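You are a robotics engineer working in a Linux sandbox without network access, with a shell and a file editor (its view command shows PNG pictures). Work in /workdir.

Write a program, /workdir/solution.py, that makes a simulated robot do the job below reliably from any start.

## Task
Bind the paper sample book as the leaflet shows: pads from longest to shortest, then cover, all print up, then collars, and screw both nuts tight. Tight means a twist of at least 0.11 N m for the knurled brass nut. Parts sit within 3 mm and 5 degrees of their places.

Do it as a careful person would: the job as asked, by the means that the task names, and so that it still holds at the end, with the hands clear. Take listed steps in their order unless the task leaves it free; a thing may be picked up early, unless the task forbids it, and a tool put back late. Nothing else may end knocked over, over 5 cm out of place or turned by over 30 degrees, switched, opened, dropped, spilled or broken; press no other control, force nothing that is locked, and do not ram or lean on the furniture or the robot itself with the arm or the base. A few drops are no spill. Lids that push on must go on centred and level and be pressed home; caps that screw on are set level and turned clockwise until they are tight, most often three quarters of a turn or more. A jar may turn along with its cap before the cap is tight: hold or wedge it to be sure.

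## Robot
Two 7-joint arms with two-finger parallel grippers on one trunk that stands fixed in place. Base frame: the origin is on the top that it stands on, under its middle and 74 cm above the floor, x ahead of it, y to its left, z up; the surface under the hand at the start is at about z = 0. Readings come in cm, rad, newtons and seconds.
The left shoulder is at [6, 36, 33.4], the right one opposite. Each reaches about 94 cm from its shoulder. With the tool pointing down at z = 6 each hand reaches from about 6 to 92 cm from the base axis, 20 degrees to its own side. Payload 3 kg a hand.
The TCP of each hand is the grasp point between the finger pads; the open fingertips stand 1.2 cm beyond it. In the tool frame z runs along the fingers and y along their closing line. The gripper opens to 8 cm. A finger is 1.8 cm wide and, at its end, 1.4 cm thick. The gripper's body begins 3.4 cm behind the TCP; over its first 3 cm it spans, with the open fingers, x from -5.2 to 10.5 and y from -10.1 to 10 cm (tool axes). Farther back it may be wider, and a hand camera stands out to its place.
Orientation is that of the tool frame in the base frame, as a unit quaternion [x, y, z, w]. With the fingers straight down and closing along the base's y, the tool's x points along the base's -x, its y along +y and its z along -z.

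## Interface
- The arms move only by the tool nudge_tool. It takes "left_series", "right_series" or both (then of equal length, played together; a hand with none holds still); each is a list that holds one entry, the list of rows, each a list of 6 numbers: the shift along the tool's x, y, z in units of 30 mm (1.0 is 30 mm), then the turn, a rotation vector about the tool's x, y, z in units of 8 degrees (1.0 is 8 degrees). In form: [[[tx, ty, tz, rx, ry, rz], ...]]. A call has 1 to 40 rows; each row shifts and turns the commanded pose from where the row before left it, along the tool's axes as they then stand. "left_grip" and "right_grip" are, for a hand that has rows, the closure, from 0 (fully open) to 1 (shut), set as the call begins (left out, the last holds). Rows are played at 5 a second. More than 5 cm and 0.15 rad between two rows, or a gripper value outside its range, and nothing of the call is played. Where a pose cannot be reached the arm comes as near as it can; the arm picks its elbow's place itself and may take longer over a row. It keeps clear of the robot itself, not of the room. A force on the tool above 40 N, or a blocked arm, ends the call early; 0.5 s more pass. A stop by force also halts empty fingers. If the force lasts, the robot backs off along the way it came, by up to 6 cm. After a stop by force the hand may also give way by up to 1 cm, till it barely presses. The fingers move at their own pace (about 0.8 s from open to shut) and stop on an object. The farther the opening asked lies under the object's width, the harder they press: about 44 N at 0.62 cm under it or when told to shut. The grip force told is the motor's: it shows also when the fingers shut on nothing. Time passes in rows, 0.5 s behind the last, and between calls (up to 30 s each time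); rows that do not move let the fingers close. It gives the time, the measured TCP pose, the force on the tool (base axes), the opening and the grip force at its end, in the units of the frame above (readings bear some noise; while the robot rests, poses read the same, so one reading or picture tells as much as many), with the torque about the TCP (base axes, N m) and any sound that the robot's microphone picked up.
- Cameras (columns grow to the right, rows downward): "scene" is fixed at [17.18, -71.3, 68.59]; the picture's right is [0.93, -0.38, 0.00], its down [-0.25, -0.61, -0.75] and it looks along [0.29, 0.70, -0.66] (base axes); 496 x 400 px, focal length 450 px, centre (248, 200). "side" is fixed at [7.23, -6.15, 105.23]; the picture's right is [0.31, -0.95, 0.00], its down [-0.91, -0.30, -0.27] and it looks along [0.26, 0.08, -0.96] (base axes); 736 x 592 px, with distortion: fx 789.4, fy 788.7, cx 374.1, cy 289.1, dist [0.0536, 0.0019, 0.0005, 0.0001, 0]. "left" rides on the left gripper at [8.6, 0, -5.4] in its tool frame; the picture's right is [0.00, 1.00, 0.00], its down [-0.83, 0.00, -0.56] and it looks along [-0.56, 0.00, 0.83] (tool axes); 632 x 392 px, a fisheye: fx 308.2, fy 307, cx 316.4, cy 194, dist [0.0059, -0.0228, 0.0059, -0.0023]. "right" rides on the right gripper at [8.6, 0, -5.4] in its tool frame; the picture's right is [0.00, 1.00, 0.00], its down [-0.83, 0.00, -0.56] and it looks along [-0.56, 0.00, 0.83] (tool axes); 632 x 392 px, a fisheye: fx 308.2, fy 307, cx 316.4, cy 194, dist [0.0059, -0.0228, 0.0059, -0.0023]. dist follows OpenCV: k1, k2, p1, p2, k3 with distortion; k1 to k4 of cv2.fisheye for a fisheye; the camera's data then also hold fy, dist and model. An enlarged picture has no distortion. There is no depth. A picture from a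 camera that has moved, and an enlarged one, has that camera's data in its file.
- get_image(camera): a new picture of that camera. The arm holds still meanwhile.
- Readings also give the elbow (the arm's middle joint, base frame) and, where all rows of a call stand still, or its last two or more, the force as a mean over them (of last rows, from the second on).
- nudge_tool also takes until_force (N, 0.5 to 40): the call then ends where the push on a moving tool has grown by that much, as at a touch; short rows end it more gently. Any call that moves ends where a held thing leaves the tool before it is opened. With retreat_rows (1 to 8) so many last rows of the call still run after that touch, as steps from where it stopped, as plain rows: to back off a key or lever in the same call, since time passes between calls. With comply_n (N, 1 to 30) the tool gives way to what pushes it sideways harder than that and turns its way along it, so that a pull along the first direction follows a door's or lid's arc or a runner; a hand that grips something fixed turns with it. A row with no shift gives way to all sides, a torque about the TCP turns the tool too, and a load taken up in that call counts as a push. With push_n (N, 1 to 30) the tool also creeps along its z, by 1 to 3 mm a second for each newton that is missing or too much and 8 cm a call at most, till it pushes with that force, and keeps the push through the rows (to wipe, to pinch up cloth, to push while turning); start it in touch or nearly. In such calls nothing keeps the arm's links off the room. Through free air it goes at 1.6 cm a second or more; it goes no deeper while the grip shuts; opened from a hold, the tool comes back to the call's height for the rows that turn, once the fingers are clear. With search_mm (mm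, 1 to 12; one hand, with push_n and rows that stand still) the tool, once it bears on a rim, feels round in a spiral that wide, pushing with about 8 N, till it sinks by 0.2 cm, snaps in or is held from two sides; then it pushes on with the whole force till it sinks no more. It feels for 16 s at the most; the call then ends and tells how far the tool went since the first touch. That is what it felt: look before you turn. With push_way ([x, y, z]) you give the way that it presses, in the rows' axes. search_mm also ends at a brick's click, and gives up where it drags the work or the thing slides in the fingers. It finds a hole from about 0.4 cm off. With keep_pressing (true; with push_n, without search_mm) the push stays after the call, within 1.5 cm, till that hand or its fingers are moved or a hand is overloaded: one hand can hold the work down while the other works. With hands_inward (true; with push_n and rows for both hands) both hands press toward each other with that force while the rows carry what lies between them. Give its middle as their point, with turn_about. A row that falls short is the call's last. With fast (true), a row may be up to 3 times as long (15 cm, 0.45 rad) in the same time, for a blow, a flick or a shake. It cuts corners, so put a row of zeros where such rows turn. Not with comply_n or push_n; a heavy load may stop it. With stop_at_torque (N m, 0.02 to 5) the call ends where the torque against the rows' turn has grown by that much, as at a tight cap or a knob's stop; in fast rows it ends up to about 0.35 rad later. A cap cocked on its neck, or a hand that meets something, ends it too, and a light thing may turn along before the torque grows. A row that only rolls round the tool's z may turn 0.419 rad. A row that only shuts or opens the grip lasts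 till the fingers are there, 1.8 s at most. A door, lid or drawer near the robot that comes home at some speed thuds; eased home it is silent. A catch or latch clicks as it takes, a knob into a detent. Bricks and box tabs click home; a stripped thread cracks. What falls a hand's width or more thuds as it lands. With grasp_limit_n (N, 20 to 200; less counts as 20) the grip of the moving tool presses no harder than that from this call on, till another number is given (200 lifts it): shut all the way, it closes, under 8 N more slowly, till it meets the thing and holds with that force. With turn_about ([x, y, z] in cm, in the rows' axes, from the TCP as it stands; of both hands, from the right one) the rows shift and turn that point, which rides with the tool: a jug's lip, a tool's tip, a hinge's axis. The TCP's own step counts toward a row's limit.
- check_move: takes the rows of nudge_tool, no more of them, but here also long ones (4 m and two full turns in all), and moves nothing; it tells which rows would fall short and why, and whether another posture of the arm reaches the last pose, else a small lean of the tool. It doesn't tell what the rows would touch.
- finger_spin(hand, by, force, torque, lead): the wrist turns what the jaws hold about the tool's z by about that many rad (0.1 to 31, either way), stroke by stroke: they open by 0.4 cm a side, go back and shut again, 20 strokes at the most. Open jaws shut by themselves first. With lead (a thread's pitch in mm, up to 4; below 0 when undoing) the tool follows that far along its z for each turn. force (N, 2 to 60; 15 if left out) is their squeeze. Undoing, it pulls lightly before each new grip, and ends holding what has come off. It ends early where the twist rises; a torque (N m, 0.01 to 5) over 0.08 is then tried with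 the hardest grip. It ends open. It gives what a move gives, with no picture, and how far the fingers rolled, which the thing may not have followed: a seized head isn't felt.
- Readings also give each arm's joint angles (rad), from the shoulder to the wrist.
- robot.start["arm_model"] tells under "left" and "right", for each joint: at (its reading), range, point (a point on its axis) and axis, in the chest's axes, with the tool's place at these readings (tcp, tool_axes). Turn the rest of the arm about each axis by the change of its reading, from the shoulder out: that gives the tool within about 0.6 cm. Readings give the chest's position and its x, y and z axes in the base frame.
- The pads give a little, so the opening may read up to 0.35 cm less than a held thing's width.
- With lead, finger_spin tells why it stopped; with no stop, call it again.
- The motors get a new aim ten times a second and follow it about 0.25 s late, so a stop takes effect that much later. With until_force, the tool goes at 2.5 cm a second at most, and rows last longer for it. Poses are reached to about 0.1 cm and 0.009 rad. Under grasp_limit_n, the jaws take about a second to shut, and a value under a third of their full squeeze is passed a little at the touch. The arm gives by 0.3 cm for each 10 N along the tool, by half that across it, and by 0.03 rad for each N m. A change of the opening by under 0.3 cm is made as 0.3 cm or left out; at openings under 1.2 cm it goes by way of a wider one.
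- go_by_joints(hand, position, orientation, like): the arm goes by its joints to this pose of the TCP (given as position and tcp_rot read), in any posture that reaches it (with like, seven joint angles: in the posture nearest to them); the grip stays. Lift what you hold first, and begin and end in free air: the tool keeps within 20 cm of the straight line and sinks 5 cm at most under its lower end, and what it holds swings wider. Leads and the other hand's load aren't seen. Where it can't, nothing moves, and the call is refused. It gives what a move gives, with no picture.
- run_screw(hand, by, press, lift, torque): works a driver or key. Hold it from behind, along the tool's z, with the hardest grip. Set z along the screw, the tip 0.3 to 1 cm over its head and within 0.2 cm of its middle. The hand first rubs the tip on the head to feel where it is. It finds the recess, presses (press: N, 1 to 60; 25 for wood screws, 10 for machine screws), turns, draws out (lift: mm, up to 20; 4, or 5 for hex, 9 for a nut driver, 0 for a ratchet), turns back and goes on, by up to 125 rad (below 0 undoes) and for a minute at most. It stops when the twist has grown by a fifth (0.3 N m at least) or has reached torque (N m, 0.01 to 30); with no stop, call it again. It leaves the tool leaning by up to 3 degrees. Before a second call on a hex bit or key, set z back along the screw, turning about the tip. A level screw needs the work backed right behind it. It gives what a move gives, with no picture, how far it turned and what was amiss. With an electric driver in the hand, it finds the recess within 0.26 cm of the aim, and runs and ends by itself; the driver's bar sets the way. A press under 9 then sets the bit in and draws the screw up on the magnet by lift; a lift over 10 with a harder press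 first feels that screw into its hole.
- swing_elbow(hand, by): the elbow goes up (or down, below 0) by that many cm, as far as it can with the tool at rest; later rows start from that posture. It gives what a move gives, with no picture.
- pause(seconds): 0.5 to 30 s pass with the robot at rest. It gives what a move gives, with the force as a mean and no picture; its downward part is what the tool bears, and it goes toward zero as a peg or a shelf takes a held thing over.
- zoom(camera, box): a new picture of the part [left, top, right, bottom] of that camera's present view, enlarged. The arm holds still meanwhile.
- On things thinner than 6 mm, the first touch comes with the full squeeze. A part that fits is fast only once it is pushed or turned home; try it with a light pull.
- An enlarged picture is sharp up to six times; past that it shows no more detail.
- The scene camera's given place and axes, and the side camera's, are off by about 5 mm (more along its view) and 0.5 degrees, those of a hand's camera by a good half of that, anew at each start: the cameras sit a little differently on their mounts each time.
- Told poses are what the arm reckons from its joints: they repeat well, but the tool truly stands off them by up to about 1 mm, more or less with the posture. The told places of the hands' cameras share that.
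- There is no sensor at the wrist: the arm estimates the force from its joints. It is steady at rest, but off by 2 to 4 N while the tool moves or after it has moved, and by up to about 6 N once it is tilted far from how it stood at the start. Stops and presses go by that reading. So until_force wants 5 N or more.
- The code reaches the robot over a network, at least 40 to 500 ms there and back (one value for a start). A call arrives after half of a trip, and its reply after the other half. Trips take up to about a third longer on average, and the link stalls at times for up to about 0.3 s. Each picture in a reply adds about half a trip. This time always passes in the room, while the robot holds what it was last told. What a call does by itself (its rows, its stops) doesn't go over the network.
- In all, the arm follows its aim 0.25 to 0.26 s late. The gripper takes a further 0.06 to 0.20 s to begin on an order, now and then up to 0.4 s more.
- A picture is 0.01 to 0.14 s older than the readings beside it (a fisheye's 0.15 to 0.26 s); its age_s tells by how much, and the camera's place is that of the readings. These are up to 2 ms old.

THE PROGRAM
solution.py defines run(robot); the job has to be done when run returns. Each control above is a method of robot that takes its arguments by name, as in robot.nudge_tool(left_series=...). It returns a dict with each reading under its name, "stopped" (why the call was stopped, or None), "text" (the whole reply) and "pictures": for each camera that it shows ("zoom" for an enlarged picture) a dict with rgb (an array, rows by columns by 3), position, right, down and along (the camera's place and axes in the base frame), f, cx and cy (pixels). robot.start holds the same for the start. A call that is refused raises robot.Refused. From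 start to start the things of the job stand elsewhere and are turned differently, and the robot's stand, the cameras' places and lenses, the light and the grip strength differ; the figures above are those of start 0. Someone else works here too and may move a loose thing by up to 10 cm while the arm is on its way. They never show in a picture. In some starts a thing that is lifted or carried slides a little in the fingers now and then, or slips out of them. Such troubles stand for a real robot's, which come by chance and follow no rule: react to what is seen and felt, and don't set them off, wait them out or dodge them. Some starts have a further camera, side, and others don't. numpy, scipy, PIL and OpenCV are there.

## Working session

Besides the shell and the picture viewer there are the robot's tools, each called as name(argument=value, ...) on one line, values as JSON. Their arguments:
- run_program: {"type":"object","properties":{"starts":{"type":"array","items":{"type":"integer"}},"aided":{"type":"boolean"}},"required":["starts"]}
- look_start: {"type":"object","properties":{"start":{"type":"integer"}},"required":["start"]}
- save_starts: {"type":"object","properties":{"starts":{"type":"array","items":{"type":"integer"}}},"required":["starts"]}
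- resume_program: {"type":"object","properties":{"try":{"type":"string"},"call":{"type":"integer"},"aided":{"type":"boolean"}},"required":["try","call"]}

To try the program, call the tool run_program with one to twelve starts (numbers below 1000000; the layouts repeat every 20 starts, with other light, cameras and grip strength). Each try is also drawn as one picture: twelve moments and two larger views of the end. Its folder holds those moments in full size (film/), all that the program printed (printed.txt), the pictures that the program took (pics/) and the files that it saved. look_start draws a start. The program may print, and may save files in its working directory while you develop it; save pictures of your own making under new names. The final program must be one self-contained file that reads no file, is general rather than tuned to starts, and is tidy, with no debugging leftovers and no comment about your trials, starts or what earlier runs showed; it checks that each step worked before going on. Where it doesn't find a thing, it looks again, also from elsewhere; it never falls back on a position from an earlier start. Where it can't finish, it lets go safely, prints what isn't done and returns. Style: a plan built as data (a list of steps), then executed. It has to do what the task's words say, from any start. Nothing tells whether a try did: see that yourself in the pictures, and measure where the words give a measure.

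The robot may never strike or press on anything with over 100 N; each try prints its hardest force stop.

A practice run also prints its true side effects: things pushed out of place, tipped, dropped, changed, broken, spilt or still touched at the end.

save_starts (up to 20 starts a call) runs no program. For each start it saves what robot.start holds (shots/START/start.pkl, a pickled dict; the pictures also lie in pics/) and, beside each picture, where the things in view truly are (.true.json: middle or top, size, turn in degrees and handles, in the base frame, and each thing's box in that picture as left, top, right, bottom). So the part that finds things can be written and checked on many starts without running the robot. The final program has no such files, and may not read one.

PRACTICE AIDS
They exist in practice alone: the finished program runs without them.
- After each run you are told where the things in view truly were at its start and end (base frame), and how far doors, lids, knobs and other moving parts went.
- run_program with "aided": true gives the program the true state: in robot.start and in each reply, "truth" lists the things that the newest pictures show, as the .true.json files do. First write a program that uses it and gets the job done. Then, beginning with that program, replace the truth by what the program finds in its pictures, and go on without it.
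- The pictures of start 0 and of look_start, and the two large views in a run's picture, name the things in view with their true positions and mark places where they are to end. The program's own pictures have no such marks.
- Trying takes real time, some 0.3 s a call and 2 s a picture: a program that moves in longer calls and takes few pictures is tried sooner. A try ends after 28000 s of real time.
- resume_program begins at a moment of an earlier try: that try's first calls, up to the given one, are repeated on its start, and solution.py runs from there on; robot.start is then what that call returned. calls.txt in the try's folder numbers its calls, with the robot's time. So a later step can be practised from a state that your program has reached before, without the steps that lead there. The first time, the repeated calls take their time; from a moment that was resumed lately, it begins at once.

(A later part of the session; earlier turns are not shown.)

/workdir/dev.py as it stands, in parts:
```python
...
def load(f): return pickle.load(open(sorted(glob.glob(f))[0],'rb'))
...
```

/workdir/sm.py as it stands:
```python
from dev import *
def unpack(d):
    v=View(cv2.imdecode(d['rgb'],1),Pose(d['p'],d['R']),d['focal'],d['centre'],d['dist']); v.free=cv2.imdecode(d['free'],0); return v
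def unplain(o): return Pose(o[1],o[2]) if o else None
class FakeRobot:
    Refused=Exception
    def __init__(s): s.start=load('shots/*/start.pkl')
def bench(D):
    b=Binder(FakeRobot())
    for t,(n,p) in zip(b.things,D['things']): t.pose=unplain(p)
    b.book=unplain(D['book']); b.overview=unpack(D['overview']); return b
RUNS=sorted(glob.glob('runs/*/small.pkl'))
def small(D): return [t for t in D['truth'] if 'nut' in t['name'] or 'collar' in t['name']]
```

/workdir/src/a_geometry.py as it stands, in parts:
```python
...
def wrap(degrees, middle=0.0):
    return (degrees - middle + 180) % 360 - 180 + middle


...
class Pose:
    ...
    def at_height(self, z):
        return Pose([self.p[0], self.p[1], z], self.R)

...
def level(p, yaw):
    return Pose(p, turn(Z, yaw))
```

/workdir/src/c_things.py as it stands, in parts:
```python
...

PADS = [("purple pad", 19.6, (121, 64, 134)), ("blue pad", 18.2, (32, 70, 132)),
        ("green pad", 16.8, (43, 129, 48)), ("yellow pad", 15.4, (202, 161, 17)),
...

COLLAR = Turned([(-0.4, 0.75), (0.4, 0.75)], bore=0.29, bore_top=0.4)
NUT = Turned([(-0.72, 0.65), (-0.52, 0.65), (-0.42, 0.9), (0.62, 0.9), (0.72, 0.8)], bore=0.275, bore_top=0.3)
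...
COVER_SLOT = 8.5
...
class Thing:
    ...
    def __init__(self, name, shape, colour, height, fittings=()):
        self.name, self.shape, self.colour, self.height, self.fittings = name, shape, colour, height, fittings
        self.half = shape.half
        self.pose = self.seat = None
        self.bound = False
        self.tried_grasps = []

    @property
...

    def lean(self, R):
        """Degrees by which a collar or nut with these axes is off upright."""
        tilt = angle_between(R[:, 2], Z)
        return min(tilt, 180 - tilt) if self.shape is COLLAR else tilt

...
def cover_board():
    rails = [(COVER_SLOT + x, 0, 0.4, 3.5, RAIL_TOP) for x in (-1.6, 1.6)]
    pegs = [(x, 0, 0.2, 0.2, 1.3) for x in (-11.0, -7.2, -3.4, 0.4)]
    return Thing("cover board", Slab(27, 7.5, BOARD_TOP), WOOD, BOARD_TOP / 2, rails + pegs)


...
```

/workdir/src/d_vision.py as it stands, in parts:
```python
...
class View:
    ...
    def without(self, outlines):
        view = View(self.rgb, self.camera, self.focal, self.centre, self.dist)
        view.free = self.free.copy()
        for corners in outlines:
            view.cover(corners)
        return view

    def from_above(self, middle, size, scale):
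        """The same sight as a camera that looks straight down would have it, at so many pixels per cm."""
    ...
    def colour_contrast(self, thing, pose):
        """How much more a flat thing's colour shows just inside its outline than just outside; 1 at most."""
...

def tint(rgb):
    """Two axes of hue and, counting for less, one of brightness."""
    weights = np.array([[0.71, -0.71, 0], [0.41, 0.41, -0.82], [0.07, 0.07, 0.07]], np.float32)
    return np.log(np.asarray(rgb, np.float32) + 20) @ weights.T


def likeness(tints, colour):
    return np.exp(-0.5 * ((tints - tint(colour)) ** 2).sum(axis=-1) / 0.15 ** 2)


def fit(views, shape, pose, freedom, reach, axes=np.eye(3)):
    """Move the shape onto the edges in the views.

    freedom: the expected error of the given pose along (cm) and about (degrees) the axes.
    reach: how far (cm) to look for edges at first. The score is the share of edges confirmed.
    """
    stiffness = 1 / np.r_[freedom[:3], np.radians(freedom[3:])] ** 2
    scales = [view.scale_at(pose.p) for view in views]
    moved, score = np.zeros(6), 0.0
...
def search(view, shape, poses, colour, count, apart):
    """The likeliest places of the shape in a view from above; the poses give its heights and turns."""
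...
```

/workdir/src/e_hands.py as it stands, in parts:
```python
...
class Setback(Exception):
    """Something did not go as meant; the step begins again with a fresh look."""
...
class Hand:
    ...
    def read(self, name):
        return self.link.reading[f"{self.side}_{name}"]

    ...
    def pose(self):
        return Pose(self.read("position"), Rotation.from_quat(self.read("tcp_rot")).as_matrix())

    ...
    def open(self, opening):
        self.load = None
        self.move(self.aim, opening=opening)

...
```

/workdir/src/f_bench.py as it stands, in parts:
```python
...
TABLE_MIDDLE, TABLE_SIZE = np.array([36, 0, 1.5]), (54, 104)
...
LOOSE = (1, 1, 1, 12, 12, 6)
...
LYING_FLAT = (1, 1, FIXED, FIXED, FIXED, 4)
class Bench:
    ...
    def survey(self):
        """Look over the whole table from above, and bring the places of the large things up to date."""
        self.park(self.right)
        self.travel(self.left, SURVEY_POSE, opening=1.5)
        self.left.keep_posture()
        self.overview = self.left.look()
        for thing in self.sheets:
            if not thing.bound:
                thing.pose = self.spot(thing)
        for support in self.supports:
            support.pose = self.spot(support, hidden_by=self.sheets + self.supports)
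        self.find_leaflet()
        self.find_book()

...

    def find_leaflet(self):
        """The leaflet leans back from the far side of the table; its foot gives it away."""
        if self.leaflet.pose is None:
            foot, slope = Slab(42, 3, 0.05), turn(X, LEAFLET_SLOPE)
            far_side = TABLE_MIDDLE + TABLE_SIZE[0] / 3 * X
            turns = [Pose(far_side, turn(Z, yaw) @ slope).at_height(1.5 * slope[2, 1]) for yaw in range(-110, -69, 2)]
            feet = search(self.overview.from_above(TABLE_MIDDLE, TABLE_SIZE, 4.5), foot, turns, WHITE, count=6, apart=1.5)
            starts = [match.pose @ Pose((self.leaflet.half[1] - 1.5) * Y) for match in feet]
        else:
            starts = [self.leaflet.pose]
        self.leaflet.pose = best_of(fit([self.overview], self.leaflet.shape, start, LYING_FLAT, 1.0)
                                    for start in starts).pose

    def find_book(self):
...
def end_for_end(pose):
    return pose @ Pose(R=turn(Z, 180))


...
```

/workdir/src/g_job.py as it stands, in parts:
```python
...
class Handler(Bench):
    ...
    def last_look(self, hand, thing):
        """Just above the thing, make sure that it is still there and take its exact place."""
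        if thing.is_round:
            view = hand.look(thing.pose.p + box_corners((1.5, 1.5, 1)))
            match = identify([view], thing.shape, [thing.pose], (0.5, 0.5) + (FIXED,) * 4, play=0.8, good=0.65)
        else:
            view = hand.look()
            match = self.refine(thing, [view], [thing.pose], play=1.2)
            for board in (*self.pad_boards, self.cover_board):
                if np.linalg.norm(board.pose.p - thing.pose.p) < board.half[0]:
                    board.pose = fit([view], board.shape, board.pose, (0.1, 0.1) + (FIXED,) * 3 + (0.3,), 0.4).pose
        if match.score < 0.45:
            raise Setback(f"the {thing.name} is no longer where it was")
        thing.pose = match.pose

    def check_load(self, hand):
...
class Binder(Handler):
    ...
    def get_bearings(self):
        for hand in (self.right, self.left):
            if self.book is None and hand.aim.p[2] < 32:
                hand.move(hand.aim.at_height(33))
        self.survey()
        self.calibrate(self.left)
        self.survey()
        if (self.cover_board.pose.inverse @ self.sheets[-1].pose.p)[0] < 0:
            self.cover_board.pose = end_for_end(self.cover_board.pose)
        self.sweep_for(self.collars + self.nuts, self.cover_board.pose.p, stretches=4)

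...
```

```bash
cd /workdir && python3 - <<'EOF'
s=open('src/d_vision.py').read()
a=s.index("def tint(rgb):"); b=s.index("def fit(views")
s=s[:a]+'''def tint(rgb):
    """Two axes of hue that hardly change with the light and, counting for little, the brightness."""
    rgb = np.asarray(rgb, np.float32)
    brightness = rgb.max(axis=-1, keepdims=True) + 30
    hue = rgb @ np.array([[0.71, -0.71, 0], [0.41, 0.41, -0.82]], np.float32).T / brightness
    return np.concatenate([hue, 0.2 * np.log(brightness)], axis=-1)


def likeness(tints, colour):
    return np.exp(-0.5 * ((tints - tint(colour)) ** 2).sum(axis=-1) / 0.1 ** 2)


'''+s[b:]
open('src/d_vision.py','w').write(s)
s=open('src/c_things.py').read()
a=s.index("PADS = ["); b=s.index("COLLAR = ")
s=s[:a]+'''PADS = [("purple pad", 19.6, (118, 64, 140)), ("blue pad", 18.2, (33, 73, 137)),
        ("green pad", 16.8, (47, 140, 52)), ("yellow pad", 15.4, (235, 205, 30)),
        ("orange pad", 14.0, (185, 88, 14)), ("red pad", 12.6, (168, 34, 23)),
        ("pink pad", 11.2, (235, 160, 162)), ("white pad", 9.8, (195, 186, 156))]
BLACK, WHITE, GREEN = (58, 53, 42), (195, 186, 160), (42, 67, 45)
WOOD, BRASS, STEEL = (165, 132, 86), (195, 142, 42), (165, 152, 122)

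'''+s[b:]
s=s.replace("""        self.tried_grasps = []
""","""        self.tried_grasps, self.mirages = [], []
""")
s=s.replace('''    def lean(self, R):''','''    def doubt(self, pose):
        """Grows with each time that it was sought at this place in vain."""
        return 0.15 * sum(np.linalg.norm(pose.p - p) < self.half[1] + 0.3 for p in self.mirages)

    def lean(self, R):''')
open('src/c_things.py','w').write(s)

s=open('src/f_bench.py').read()
a=s.index("        for support in self.supports:\n"); b=s.index("    def find_leaflet")
s=s[:a]+'''        if self.cover_board.pose is None:
            cover = self.sheets[-1].pose.at_height(self.cover_board.height)
            self.cover_board.pose = max((pose @ Pose(-COVER_SLOT * X) for pose in (cover, end_for_end(cover))),
                                        key=lambda pose: self.overview.colour_contrast(self.cover_board, pose))
        for support in self.supports:
            support.pose = self.spot(support, hidden_by=self.sheets + self.supports, good=0.45)
        self.find_leaflet()
        self.find_book()

    def spot(self, thing, hidden_by=(), good=0.8):
        """The pose of a flat thing in the overview: where it last was or, failing that, anywhere."""
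        def merit(match):
            return match.score + 0.6 * view.colour_contrast(thing, match.pose) - thing.doubt(match.pose)

        view = self.overview.without(other.pose @ other.corners for other in hidden_by
                                     if other.pose and other is not thing)
        matches = [fit([view], thing.shape, thing.pose, LYING_FLAT, 0.6)] if thing.pose else []
        if not matches or merit(matches[0]) < good:
            chart = view.from_above(TABLE_MIDDLE, TABLE_SIZE, 4.5)
            turns = [level((*view.camera.p[:2], thing.height), yaw) for yaw in range(0, 180, 3)]
            matches += [fit([view], thing.shape, start.pose @ Pose(slide * X), LYING_FLAT, 0.6)
                        for start in search(chart, thing.shape, turns, thing.colour, count=3, apart=2.5)
                        for slide in (-0.9, 0, 0.9)]
        best = max(matches, key=merit)
        if merit(best) < 0.3:
            raise Setback(f"the {thing.name} is not to be seen")
        if thing.pose and abs(wrap(best.pose.yaw - thing.pose.yaw)) > 90:
            return end_for_end(best.pose)
        return best.pose

'''+s[b:]
s=s.replace('''        if match.score < 0.45:
            raise Setback(f"the {thing.name} is not to be made out")
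        thing.pose = match.pose
''','''        rivals = [fit([view], other.shape, match.pose @ Pose((thing.half[0] - other.half[0]) * X), LOOSE, 0.25).score
                  for other in self.sheets if 0 < abs(other.half[0] - thing.half[0]) < 1]
        if match.score < max(0.45, max(rivals) - 0.02):
            thing.mirages.append(outline.p)
            raise Setback(f"what looked like the {thing.name} does not have its length")
        thing.pose = match.pose
''')
open('src/f_bench.py','w').write(s)
s=open('src/g_job.py').read()
s=s.replace('''        if (self.cover_board.pose.inverse @ self.sheets[-1].pose.p)[0] < 0:
            self.cover_board.pose = end_for_end(self.cover_board.pose)
''','')
open('src/g_job.py','w').write(s)
EOF
cat > t11.py <<'EOF'
from sm import *
sel=sys.argv[1:]
for f in RUNS:
    if sel and f[14:16] not in sel: continue
    D=load(f); b=bench(D); v=b.overview; row=[]
    for t in b.things: t.pose=None
    b.park=b.travel=lambda *a,**k:None; b.left.keep_posture=lambda:None; b.left.look=lambda:v; b.find_book=lambda:None
    t0=time.time(); b.survey(); t1=time.time()-t0; b.survey(); t2=time.time()-t0-t1
    for s in b.sheets+b.supports:
        T=[t for t in D['truth'] if s.name.split()[0] in t['name'] and ('board' in t['name'])==('board' in s.name)]
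        err=min(np.linalg.norm(s.pose.p[:2]-t['centre'][:2]) for t in T)
        vv=v.without(o.pose@o.corners for o in b.sheets+b.supports if o is not s) if s in b.supports else v
        row.append('%s%.2f/%.2f%s'%(s.name[0],fit([vv],s.shape,s.pose,LYING_FLAT,0.6).score,vv.colour_contrast(s,s.pose),'!%.1f'%err if err>0.6 else ''))
    print(f[14:16],'%.0f %.0f'%(t1,t2),' '.join(row),'%.0f'%b.cover_board.pose.yaw,flush=True)
EOF
(python3 t11.py 41 42 43 44 45 46 & python3 t11.py 50 52 54 57 58 59; wait) | sort
```

```text
Traceback (most recent call last):
  File "/workdir/t11.py", line 11, in <module>
    err=min(np.linalg.norm(s.pose.p[:2]-t['centre'][:2]) for t in T)
ValueError: min() iterable argument is empty
Traceback (most recent call last):
  File "/workdir/t11.py", line 11, in <module>
    err=min(np.linalg.norm(s.pose.p[:2]-t['centre'][:2]) for t in T)
ValueError: min() iterable argument is empty
```

```bash
cd /workdir && sed -i "s/T=\[t for t in D\['truth'\] if/T=[t for t in D['truth']+D['truth_end'] if/; s/err=min(np.linalg.norm(s.pose.p\[:2\]-t\['centre'\]\[:2\]) for t in T)/err=min([np.linalg.norm(s.pose.p[:2]-t['centre'][:2]) for t in T] or [0])/" t11.py; (python3 t11.py 41 42 43 44 45 46 & python3 t11.py 50 52 54 57 58 59; wait) | sort;  python3 - <<'EOF'
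from sm import *
D=load(RUNS[0]); print([t['name'] for t in D['truth']])
EOF
```

```text
41 27 1 p0.73/0.72 b0.66/0.73 g0.72/0.70 y0.63/0.78!0.8 o0.63/0.92 r0.80/0.76 p0.71/0.85 w0.73/0.87 c0.72/0.77 m0.81/0.92 p0.69/0.68 p0.66/0.67 c0.70/0.79 90
42 28 1 p0.70/0.74 b0.73/0.63 g0.80/0.70 y0.70/0.77 o0.73/0.91 r0.81/0.79 p0.69/0.91 w0.75/0.80 c0.61/0.81 m0.82/0.93 p0.85/0.66!57.0 p0.76/0.76 c0.62/0.77 87
43 28 1 p0.72/0.73 b0.67/0.74 g0.78/0.70 y0.64/0.79 o0.72/0.85 r0.82/0.76 p0.69/0.91 w0.74/0.76 c0.58/0.72 m0.87/0.87 p0.71/0.73 p0.66/0.77 c0.69/0.87 91
44 26 1 p0.69/0.80 b0.60/0.71 g0.74/0.69 y0.62/0.84 o0.65/0.92 r0.78/0.77 p0.70/0.88 w0.71/0.83 c0.73/0.81 m0.83/0.88 p0.78/0.73 p0.76/0.65!56.9 c0.87/0.77 90
45 26 1 p0.74/0.66 b0.65/0.75 g0.76/0.73 y0.62/0.85 o0.67/0.88 r0.81/0.71 p0.71/0.89 w0.73/0.78 c0.70/0.66 m0.90/0.81 p0.74/0.74!56.8 p0.53/0.70!0.7 c0.71/0.78 88
46 24 1 p0.71/0.57 b0.68/0.63 g0.72/0.67 y0.63/0.70 o0.64/0.89 r0.82/0.70 p0.66/0.37 w0.75/0.68 c0.60/0.69 m0.88/0.66 p0.74/0.63 p0.60/0.68!56.8 c0.60/0.68 90
50 28 1 p0.65/0.71 b0.64/0.61 g0.72/0.70 y0.67/0.82 o0.67/0.91 r0.75/0.74 p0.65/0.90 w0.72/0.79 c0.67/0.82 m0.82/0.91 p0.73/0.71 p0.73/0.63!57.0 c0.68/0.75 90
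52 26 1 p0.73/0.75 b0.70/0.72 g0.76/0.71 y0.63/0.83 o0.69/0.84 r0.81/0.74 p0.70/0.92 w0.74/0.77 c0.71/0.70 m0.82/0.87 p0.72/0.70!57.1 p0.69/0.70 c0.70/0.85 90
54 28 1 p0.68/0.68 b0.66/0.69 g0.68/0.68 y0.64/0.84 o0.62/0.88!0.7 r0.77/0.71 p0.69/0.87 w0.74/0.65 c0.64/0.69 m0.79/0.80 p0.80/0.75 p0.63/0.77!56.8 c0.75/0.88 90
57 26 1 p0.73/0.78 b0.71/0.74 g0.76/0.70 y0.63/0.79!0.9 o0.64/0.81 r0.81/0.73 p0.71/0.90 w0.75/0.74 c0.70/0.71 m0.81/0.88 p0.72/0.67 p0.69/0.71!56.8 c0.65/0.83 90
58 26 1 p0.75/0.51 b0.69/0.66 g0.73/0.69 y0.61/0.66!0.8 o0.67/0.81!0.8 r0.82/0.65 p0.74/0.69 w0.73/0.85 c0.79/0.54 m0.73/0.83 p0.64/0.56 p0.58/0.64 c0.77/0.50 90
59 25 1 p0.70/0.55 b0.63/0.61 g0.76/0.65 y0.60/0.77!0.9 o0.62/0.91!0.8 r0.79/0.77 p0.71/0.79 w0.74/0.69 c0.72/0.78 m0.75/0.81 p0.70/0.61 p0.72/0.49 c0.72/0.58 90
['back board with posts', 'purple paper pad', 'blue paper pad', 'green paper pad', 'yellow paper pad', 'orange paper pad', 'red paper pad', 'pink paper pad', 'white paper pad', 'front cover', 'steel collar', 'steel collar', 'knurled brass nut', 'knurled brass nut', 'sample book leaflet', 'left pad board']
```

```bash
cd /workdir && wc -l src/*.py && cat src/a_geometry.py src/b_shapes.py src/c_things.py
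```

```text
   92 src/a_geometry.py
   85 src/b_shapes.py
  130 src/c_things.py
  242 src/d_vision.py
  206 src/e_hands.py
  318 src/f_bench.py
  497 src/g_job.py
  119 src/z_debug.py
 1689 total
"""Bind the paper sample book: stack pads and cover on the posts, add the collars, screw the nuts tight.

All lengths are in cm. Everything is located with the hand cameras, by fitting edge models of
the known parts to the pictures. The left hand assembles; the right hand steadies the book and
fetches what the left cannot reach.
"""
import itertools
from collections import namedtuple
from functools import cached_property

import cv2
import numpy as np
from scipy.spatial.transform import Rotation

X, Y, Z = np.eye(3)


# ---------------------------------------------------------------------------------- geometry

def turn(axis, degrees):
    return Rotation.from_rotvec(np.radians(degrees) * np.asarray(axis, float)).as_matrix()


def rotvec(R):
    return Rotation.from_matrix(R).as_rotvec()


def unit(v):
    return v / np.maximum(np.linalg.norm(v, axis=-1, keepdims=True), 1e-9)


def angle_between(a, b):
    return np.degrees(np.arccos(np.clip(unit(a) @ unit(b), -1, 1)))


def heading(v):
    return np.degrees(np.arctan2(v[1], v[0]))


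def wrap(degrees, middle=0.0):
    return (degrees - middle + 180) % 360 - 180 + middle


def aligning(a, b):
    """The smallest rotation that turns direction a into direction b."""
    return turn(unit(np.cross(a, b) + 1e-7 * Y), angle_between(a, b))


def pointing_down(yaw, pitch=0.0):
    """Tool axes. At yaw 0 the camera is toward -x; pitch leans the wrist away from the camera."""
    return turn(Z, yaw) @ np.diag([-1.0, 1.0, -1.0]) @ turn(Y, pitch)


def box_corners(half):
    return np.array(list(itertools.product((-1, 1), repeat=3))) * half


class Pose:
    def __init__(self, p=(0, 0, 0), R=np.eye(3)):
        self.p, self.R = np.array(p, float), np.array(R, float)

    def __matmul__(self, other):
        if isinstance(other, Pose):
            return Pose(self @ other.p, self.R @ other.R)
        return np.asarray(other, float) @ self.R.T + self.p

    @property
    def inverse(self):
        return Pose(-self.R.T @ self.p, self.R.T)

    @property
    def yaw(self):
        return heading(self.R[:, 0])

    @property
    def tilt(self):
        return angle_between(self.R[:, 2], Z)

    def shifted(self, by):
        return Pose(self.p + by, self.R)

    def at_height(self, z):
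        return Pose([self.p[0], self.p[1], z], self.R)

    def turned(self, R, about):
        return Pose(about + R @ (self.p - about), R @ self.R)


def level(p, yaw):
    return Pose(p, turn(Z, yaw))


# ------------------------------------------------------------------------------------ shapes
# A shape lists, in its own frame, points on the edges that an eye may see, with their directions.

def segment(a, b, spacing):
    a, b = np.array(a, float), np.array(b, float)
    n = max(1, round(np.linalg.norm(b - a) / spacing))
    points = a + (b - a) * ((np.arange(n) + 0.5) / n)[:, None]
    return np.hstack([points, np.tile(unit(b - a), (n, 1))])


def circle(centre, radius, n):
    t = (np.arange(n) + 0.5) * 2 * np.pi / n
    c, s, o = np.cos(t), np.sin(t), np.zeros(n)
    return np.column_stack([centre[0] + radius * c, centre[1] + radius * s, centre[2] + o, -s, c, o])


class Shape:
    def visible_edges(self, eye):
        edges = self.edges(eye)
        steps = np.geomspace(0.05, 2.0, 16)[:, None, None]
        sight = edges[:, :3] + steps * unit(eye - edges[:, :3])
        return edges[~self.contains(sight).any(axis=0)]


class Slab(Shape):
    """A box about its middle, long along x, with through holes."""

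    def __init__(self, length, width, thickness, holes=()):
        self.half = np.array([length, width, thickness]) / 2
        self.holes = np.array(holes, float).reshape(-1, 2)
        a, b, c = self.half
        corners = [(a, b), (-a, b), (-a, -b), (a, -b), (a, b)]
        spacing = max(0.3, (length + width) / 80)
        parts = [segment((*p, z), (*q, z), spacing) for z in (c, -c) for p, q in zip(corners, corners[1:])]
        parts += [circle((*h, z), HOLE_RADIUS, 20) for z in (c, -c) for h in self.holes]
        self.outline = np.vstack(parts)

    def edges(self, eye):
        return self.outline

    def contains(self, points):
        inside = (np.abs(points) < self.half - 0.008).all(axis=-1)
        for hole in self.holes:
            inside &= np.linalg.norm(points[..., :2] - hole, axis=-1) > HOLE_RADIUS + 0.008
        return inside


class Turned(Shape):
    """A solid of revolution about z, from a rising (z, radius) profile, bored from below."""

    def __init__(self, profile, bore=0.0, bore_top=-np.inf):
        self.z, self.r = np.array(profile, float).T
        self.bore, self.bore_top = bore, bore_top
        self.half = np.array([self.r.max(), self.r.max(), np.ptp(self.z) / 2])
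        rings = list(profile) + [(z, bore) for z in self.z[[0, -1]] if z <= bore_top]
        self.rings = np.vstack([circle((0, 0, z), r, int(12 + 28 * r)) for z, r in rings])

    def edges(self, eye):
        parts = [self.rings]
        for z0, z1, r0, r1 in zip(self.z, self.z[1:], self.r, self.r[1:]):
            if r0 == r1 and np.hypot(*eye[:2]) > r0:
                half_angle = np.arccos(r0 / np.hypot(*eye[:2]))
                for t in np.arctan2(eye[1], eye[0]) + np.array([-half_angle, half_angle]):
                    x, y = r0 * np.cos(t), r0 * np.sin(t)
                    parts.append(segment((x, y, z0), (x, y, z1), 0.12))
        return np.vstack(parts)

    def contains(self, points):
        r, z = np.linalg.norm(points[..., :2], axis=-1), points[..., 2]
        bored = (r < self.bore + 0.008) & (z < self.bore_top + 0.01)
        return (r < np.interp(z, self.z, self.r) - 0.008) & (z > self.z[0]) & (z < self.z[-1]) & ~bored


class Group(Shape):
    def __init__(self, *members):
        self.members = members
        self.half = np.max([shape.half + np.abs(offset) for shape, offset in members], axis=0)

    def edges(self, eye):
        return np.vstack([s.edges(eye - o) + np.r_[o, 0, 0, 0] for s, o in self.members])

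    def contains(self, points):
        return np.any([s.contains(points - o) for s, o in self.members], axis=0)


# ------------------------------------------------------------------------------------ things
# Sheets have x toward their holes and z out of their print; collars and nuts have z up.
# The book's frame lies midway between the tips of its posts, with x toward that end.

SHEET_WIDTH = 5.6
HOLE_RADIUS = 0.3
HOLE_INSET = 1.2
POST_OFFSETS = (1.8, -1.8)
POST_LENGTH = 6.8
THREAD_LENGTH = 1.25
THREAD_PITCH = 0.08
NUT_SLIP_ON = 0.5
BOARD_TOP = 0.8
RAIL_TOP = 1.6
MAT_TOP = 0.3
TIP_HEIGHT = 7.5
LEAFLET_SLOPE = 63

PADS = [("purple pad", 19.6, (118, 64, 140)), ("blue pad", 18.2, (33, 73, 137)),
        ("green pad", 16.8, (47, 140, 52)), ("yellow pad", 15.4, (235, 205, 30)),
        ("orange pad", 14.0, (185, 88, 14)), ("red pad", 12.6, (168, 34, 23)),
        ("pink pad", 11.2, (235, 160, 162)), ("white pad", 9.8, (195, 186, 156))]
BLACK, WHITE, GREEN = (58, 53, 42), (195, 186, 160), (42, 67, 45)
WOOD, BRASS, STEEL = (165, 132, 86), (195, 142, 42), (165, 152, 122)

COLLAR = Turned([(-0.4, 0.75), (0.4, 0.75)], bore=0.29, bore_top=0.4)
NUT = Turned([(-0.72, 0.65), (-0.52, 0.65), (-0.42, 0.9), (0.62, 0.9), (0.72, 0.8)], bore=0.275, bore_top=0.3)
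PAD_BOARD = Slab(33, 22, BOARD_TOP)
MIDDLE_SLOTS = (-4.3, 4.3)
COVER_SLOT = 8.5

Block = namedtuple("Block", "pose half radius")
Block.__doc__ = "An obstacle: a box with rounded corners that reaches down from its top without end."


def post_tip(length):
    return Turned([(-length, 0.245), (-0.1, 0.245), (0.0, 0.15)])


class Thing:
    """Something on the table. `seat` is its place in the book's frame, and it is `bound` once it sits there."""

    def __init__(self, name, shape, colour, height, fittings=()):
        self.name, self.shape, self.colour, self.height, self.fittings = name, shape, colour, height, fittings
        self.half = shape.half
        self.pose = self.seat = None
        self.bound = False
        self.tried_grasps, self.mirages = [], []

    @property
    def is_round(self):
        return isinstance(self.shape, Turned)

    @property
    def mouth(self):
        """Where a post enters from below; for a sheet, the point midway between its holes."""
        return np.array([0 if self.is_round else self.half[0] - HOLE_INSET, 0, -self.half[2]])

    @property
    def corners(self):
        return box_corners(self.half)

    @cached_property
    def grid(self):
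        """Points all over its top and its underside."""
        return np.array(list(itertools.product(*[np.linspace(-h, h, int(2.8 * h) + 2) for h in self.half])))

    def doubt(self, pose):
        """Grows with each time that it was sought at this place in vain."""
        return 0.15 * sum(np.linalg.norm(pose.p - p) < self.half[1] + 0.3 for p in self.mirages)

    def lean(self, R):
        """Degrees by which a collar or nut with these axes is off upright."""
        tilt = angle_between(R[:, 2], Z)
        return min(tilt, 180 - tilt) if self.shape is COLLAR else tilt

    def depth(self, R):
        """How far a collar or nut with these axes reaches below its middle."""
        return self.half[2] * abs(R[2, 2]) + self.half[0] * np.hypot(*R[:2, 2])

    def blocks(self):
        if self.is_round:
            R = self.pose.R
            along = self.half[0] * abs(R[2, 2]) + self.half[2] * np.hypot(*R[:2, 2])
            half = np.array([along, self.half[0], self.depth(R)])
            return [Block(level(self.pose.p, heading(R[:, 2])), half, half[:2].min() * abs(R[2, 2]) ** 8)]
        return [Block(self.pose, self.half, 0.0)] + [
            Block(self.pose @ Pose((x, y, 0)), np.array([a, b, top - self.half[2]]), 0.0)
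            for x, y, a, b, top in self.fittings]


def sheet(name, length, thickness, colour):
    holes = [(length / 2 - HOLE_INSET, y) for y in POST_OFFSETS]
    return Thing(name, Slab(length, SHEET_WIDTH, thickness, holes), colour, RAIL_TOP + thickness / 2)


def pad_board():
    return Thing("pad board", PAD_BOARD, WOOD, BOARD_TOP / 2, [(0, y, 16.5, 0.4, RAIL_TOP) for y in (-3.2, 3.2)])


def cover_board():
    rails = [(COVER_SLOT + x, 0, 0.4, 3.5, RAIL_TOP) for x in (-1.6, 1.6)]
    pegs = [(x, 0, 0.2, 0.2, 1.3) for x in (-11.0, -7.2, -3.4, 0.4)]
    return Thing("cover board", Slab(27, 7.5, BOARD_TOP), WOOD, BOARD_TOP / 2, rails + pegs)


def distances(blocks, points, padding=0.0):
    """How far each point is from the table and the blocks, these widened by the padding."""
    nearest = points[..., 2].copy()
    for pose, half, radius in blocks:
        local = (points - pose.p) @ pose.R
        beyond = np.abs(local[..., :2]) - half[:2] + radius
        beside = np.linalg.norm(np.maximum(beyond, 0), axis=-1) + np.minimum(beyond.max(axis=-1), 0) - radius - padding
        above = local[..., 2] - half[2]
        outside = np.hypot(np.maximum(beside, 0), np.maximum(above, 0))
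        nearest = np.minimum(nearest, outside + np.minimum(np.maximum(beside, above), 0))
    return nearest


def surface_heights(blocks, places):
    """The height of the topmost surface at each of the places."""
    heights = np.zeros(len(places))
    for pose, half, _ in blocks:
        top, normal = pose @ (half[2] * Z), pose.R[:, 2]
        spots = places + np.outer((top - places) @ normal / normal[2], Z)
        inside = (np.abs((spots - top) @ pose.R[:, :2]) < half[:2]).all(axis=1)
        heights = np.maximum(heights, spots[:, 2] * inside)
    return heights
```

```bash
cd /workdir && cat src/d_vision.py
```

```text
# ------------------------------------------------------------------------------------ vision

Match = namedtuple("Match", "pose score")


class View:
    """A picture with its camera. `free` marks the pixels that the hand itself does not cover."""

    def __init__(self, rgb, camera, focal, centre, dist=None):
        self.rgb, self.camera, self.focal, self.centre, self.dist = rgb, camera, focal, centre, dist
        self.free = np.ones(rgb.shape[:2], np.uint8)

    def project(self, points):
        d = (np.asarray(points, float) - self.camera.p) @ self.camera.R
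        if self.dist is None:
            return self.centre + self.focal * d[..., :2] / np.maximum(d[..., 2:], 0.05)
        theta = np.arctan2(np.linalg.norm(d[..., :2], axis=-1, keepdims=True), d[..., 2:])
        theta = np.minimum(theta, 1.4)
        bent = theta * (1 + sum(k * theta ** (2 * i + 2) for i, k in enumerate(self.dist)))
        return self.centre + self.focal * bent * unit(d[..., :2])

    def scale_at(self, point):
        """Pixels per cm."""
        across = self.project(point + 0.1 * self.camera.R[:, :2].T) - self.project(point)
        return 10 * np.linalg.norm(across, axis=1).min()

    def point_at(self, pixel, z):
        ray = self.camera.R @ np.append((pixel - self.centre) / self.focal, 1)
        return self.camera.p + ray * (z - self.camera.p[2]) / ray[2]

    @staticmethod
    def sample(image, pixels):
        if len(pixels) == 0:
            return np.zeros(0)
        grid = np.asarray(pixels, np.float32).reshape(len(pixels), -1, 2)
        values = cv2.remap(image, grid[..., 0], grid[..., 1], cv2.INTER_LINEAR)
        return values.reshape(np.shape(pixels)[:-1] + image.shape[2:])

    def sees(self, points):
        return self.sample(self.free, self.project(points)) > 0

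    def cover(self, corners):
        """Mark what lies within the outline of these points as hidden."""
        outline = cv2.convexHull(np.clip(self.project(corners), -4000, 4000).astype(np.int32))
        cv2.fillConvexPoly(self.free, outline, 0)

    def without(self, outlines):
        view = View(self.rgb, self.camera, self.focal, self.centre, self.dist)
        view.free = self.free.copy()
        for corners in outlines:
            view.cover(corners)
        return view

    def from_above(self, middle, size, scale):
        """The same sight as a camera that looks straight down would have it, at so many pixels per cm."""
        camera = Pose(self.camera.p, np.diag([1.0, -1.0, -1.0]))
        width, height = (np.array(size) * scale).astype(int)
        centre = np.array([width, height]) / 2 - scale * ((middle - camera.p) @ camera.R)[:2]
        u, v = np.meshgrid(np.arange(width) - width / 2, np.arange(height) - height / 2)
        pixels = self.project(middle + (u[..., None] * X - v[..., None] * Y) / scale)
        blur = 0.4 * self.scale_at(middle) / scale
        rgb = cv2.GaussianBlur(self.rgb, (0, 0), blur) if blur > 0.5 else self.rgb
        view = View(self.sample(rgb, pixels), camera, np.full(2, scale * (camera.p[2] - middle[2])), centre)
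        view.free = self.sample(self.free, pixels)
        return view

    @cached_property
    def edge_field(self):
        """Squared colour gradient, as a vector at twice its angle so that the sign drops out."""
        image = cv2.GaussianBlur(np.log(self.rgb.astype(np.float32) + 20), (0, 0), 0.9)
        grey = image.mean(axis=2, keepdims=True)
        image = grey + 1.6 * (image - grey)
        gx, gy = (cv2.Sobel(image, cv2.CV_32F, *d, scale=1 / 8) for d in ((1, 0), (0, 1)))
        field = np.dstack([(gx * gx - gy * gy).sum(axis=2), 2 * (gx * gy).sum(axis=2)])
        return field * cv2.erode(self.free, np.ones((7, 7), np.uint8))[..., None]

    @cached_property
    def faint(self):
        """The gradient of an edge that is just worth noticing."""
        strength = np.sqrt(np.linalg.norm(self.edge_field, axis=2))
        return max(0.012, 2.5 * np.median(strength[strength > 0]))

    @cached_property
    def soft_field(self):
        """The edge field with all clear edges made alike, and a little blurred."""
        field = self.edge_field / (np.linalg.norm(self.edge_field, axis=2, keepdims=True) + self.faint ** 2)
        return cv2.split(cv2.GaussianBlur(field, (0, 0), 1.2))

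    @cached_property
    def tints(self):
        return tint(self.rgb)

    def colour_contrast(self, thing, pose):
        """How much more a flat thing's colour shows just inside its outline than just outside; 1 at most."""
        t = np.linspace(-1, 1, 15)
        rim = np.array([(a, b, 0) for side in (-1, 1) for s in t for a, b in ((side, s), (s, side))])
        shares = []
        for margin in (-0.6, 1.0):
            spots = pose @ (rim * (thing.half + margin))
            alike = likeness(self.sample(self.tints, self.project(spots)), thing.colour)
            shares.append(np.average(alike, weights=self.sees(spots) + 1e-6))
        return shares[0] - 0.5 * shares[1]

    def drawn(self, shape, pose, anywhere=False):
        """The shape's visible edge points, their pixels and their normals in the picture."""
        edges = shape.visible_edges(pose.inverse @ self.camera.p)
        if not anywhere:
            edges = edges[self.sees(pose @ edges[:, :3])]
        points = pose @ edges[:, :3]
        pixels = self.project(points)
        along = unit(self.project(points + 0.02 * edges[:, 3:] @ pose.R.T) - pixels)
        return points, pixels, along[:, ::-1] * [1, -1]

    def nearest_edges(self, pixels, normals, reach):
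        """Offsets along the normals to the likeliest edges within reach pixels, and how clear they are."""
        offsets = np.linspace(-reach, reach, 2 * int(reach + 1) + 1)
        field = self.sample(self.edge_field, pixels[:, None] + offsets[:, None] * normals[:, None])
        strength = np.sqrt(np.maximum(0, (field * doubled(normals)[:, None]).sum(axis=2)))
        before, here, after = strength[:, :-2], strength[:, 1:-1], strength[:, 2:]
        clarity = here ** 2 / (here ** 2 + self.faint ** 2) * ((here >= before) & (here > after))
        best = (clarity * here ** 0.25 * np.exp(-1.5 * (offsets[1:-1] / reach) ** 2)).argmax(axis=1)
        at = np.arange(len(pixels)), best
        vertex = 0.5 * (before[at] - after[at]) / np.minimum(before[at] - 2 * here[at] + after[at], -1e-9)
        return offsets[best + 1] + np.clip(vertex, -0.5, 0.5) * (offsets[1] - offsets[0]), clarity[at]


def doubled(normals):
    return np.column_stack([normals[:, 0] ** 2 - normals[:, 1] ** 2, 2 * normals[:, 0] * normals[:, 1]])


def two_directions(normals):
    """Split edge points into those that run along the outline's main direction and the others."""
    directions = doubled(normals)
    major = directions @ directions.mean(axis=0) > 0
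    return [major, ~major] if 0 < major.sum() < len(major) else [major | True] * 2


def tint(rgb):
    """Two axes of hue that hardly change with the light and, counting for little, the brightness."""
    rgb = np.asarray(rgb, np.float32)
    brightness = rgb.max(axis=-1, keepdims=True) + 30
    hue = rgb @ np.array([[0.71, -0.71, 0], [0.41, 0.41, -0.82]], np.float32).T / brightness
    return np.concatenate([hue, 0.2 * np.log(brightness)], axis=-1)


def likeness(tints, colour):
    return np.exp(-0.5 * ((tints - tint(colour)) ** 2).sum(axis=-1) / 0.1 ** 2)


def fit(views, shape, pose, freedom, reach, axes=np.eye(3)):
    """Move the shape onto the edges in the views.

    freedom: the expected error of the given pose along (cm) and about (degrees) the axes.
    reach: how far (cm) to look for edges at first. The score is the share of edges confirmed.
    """
    stiffness = 1 / np.r_[freedom[:3], np.radians(freedom[3:])] ** 2
    scales = [view.scale_at(pose.p) for view in views]
    moved, score = np.zeros(6), 0.0
    for width in np.repeat(np.geomspace(max(reach, 0.07), 0.07, 4), 3):
        normal, gradient, confirmed = np.diag(stiffness), -stiffness * moved, []
        for view, scale in zip(views, scales):
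            points, pixels, normals = view.drawn(shape, pose)
            if len(points) < 12:
                continue
            span = max(width * scale, 2.5)
            offsets, clarity = view.nearest_edges(pixels, normals, span)
            motions = [a for a in axes.T] + [np.cross(a, points - pose.p) for a in axes.T]
            J = np.column_stack([((view.project(points + 1e-3 * m) - pixels) * normals).sum(axis=1) * 1e3
                                 for m in motions])
            weights = clarity / (1 + (2.5 * offsets / span) ** 2) / (0.5 * span) ** 2
            normal, gradient = normal + J.T @ (weights[:, None] * J), gradient + J.T @ (weights * offsets)
            close = clarity * np.exp(-0.5 * (offsets / max(0.035 * scale, 1.0)) ** 2)
            confirmed.append(0.5 * close.mean() + 0.5 * min(close[group].mean() for group in two_directions(normals)))
        if not confirmed:
            return Match(pose, 0.0)
        step = np.linalg.solve(normal, gradient)
        moved += step
        pose = Pose(pose.p + axes @ step[:3], Rotation.from_rotvec(axes @ step[3:]).as_matrix() @ pose.R)
        score = float(np.mean(confirmed))
    return Match(pose, score)


def sweep(view, shape, pose, colour=None):
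    """Slide the shape, at the height and turn of the pose, over a view from above; gives a score for each pixel.

    Edges of both directions have to be there, so that a mere straight line scores low.
    """
    _, pixels, normals = view.drawn(shape, pose, anywhere=True)
    offsets = np.round(pixels - view.project(pose.p)).astype(int)
    half = np.abs(offsets).max() + 5
    directions, agreement = doubled(normals), []
    for group in two_directions(normals):
        kernel = np.zeros((2 * half + 1, 2 * half + 1, 2), np.float32)
        np.add.at(kernel, (offsets[group, 1] + half, offsets[group, 0] + half), directions[group] / group.sum())
        agreement.append(sum(correlate(*pair) for pair in zip(view.soft_field, cv2.split(kernel))))
    score = 0.65 * np.minimum(*agreement) + 0.35 * np.maximum(*agreement)
    if colour is not None:
        body = np.zeros(kernel.shape[:2], np.float32)
        cv2.fillConvexPoly(body, cv2.convexHull((offsets + half).astype(np.int32)), 1)
        ring = cv2.dilate(body, np.ones((11, 11))) - body
        score += 0.35 * correlate(likeness(view.tints, colour) * view.free, body / body.sum() - 0.5 * ring / ring.sum())
    return score


def correlate(image, kernel):
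    return cv2.filter2D(image, -1, kernel, borderType=cv2.BORDER_CONSTANT)


def peak(view, score, pose):
    v, u = np.unravel_index(score.argmax(), score.shape)
    return Match(Pose(view.point_at(np.array([u, v]), pose.p[2]), pose.R), float(score[v, u]))


def search(view, shape, poses, colour, count, apart):
    """The likeliest places of the shape in a view from above; the poses give its heights and turns."""
    scores = np.array([sweep(view, shape, pose, colour) for pose in poses])
    score, index = scores.max(axis=0), scores.argmax(axis=0)
    found = []
    for _ in range(count):
        v, u = np.unravel_index(score.argmax(), score.shape)
        found.append(peak(view, score, poses[index[v, u]]))
        cv2.circle(score, (int(u), int(v)), int(apart * view.scale_at(poses[0].p)), -9, -1)
    return found


def best_of(matches):
    return max(matches, key=lambda match: match.score)


def identify(views, shape, poses, freedom, play, good, axes=np.eye(3)):
    """Fit the shape from the first pose. Unless that turns out good, try all poses, each slid by up to `play` cm."""
    best = fit(views, shape, poses[0], freedom, 0.25, axes)
    if best.score >= good:
        return best
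    size = 2 * (np.linalg.norm(shape.half) + play) + 1
    patch = views[0].from_above(poses[0].p, (size, size), np.clip(200 / size, 9, 26))
    near = np.zeros(patch.free.shape, np.float32)
    cv2.circle(near, (len(near) // 2,) * 2, int(play * len(near) / size), 1, -1)
    starts = sorted((peak(patch, sweep(patch, shape, pose) + near, pose) for pose in poses), key=lambda m: -m.score)
    return best_of([best] + [fit(views, shape, start.pose, freedom, 0.25, axes) for start in starts[:8]])
```

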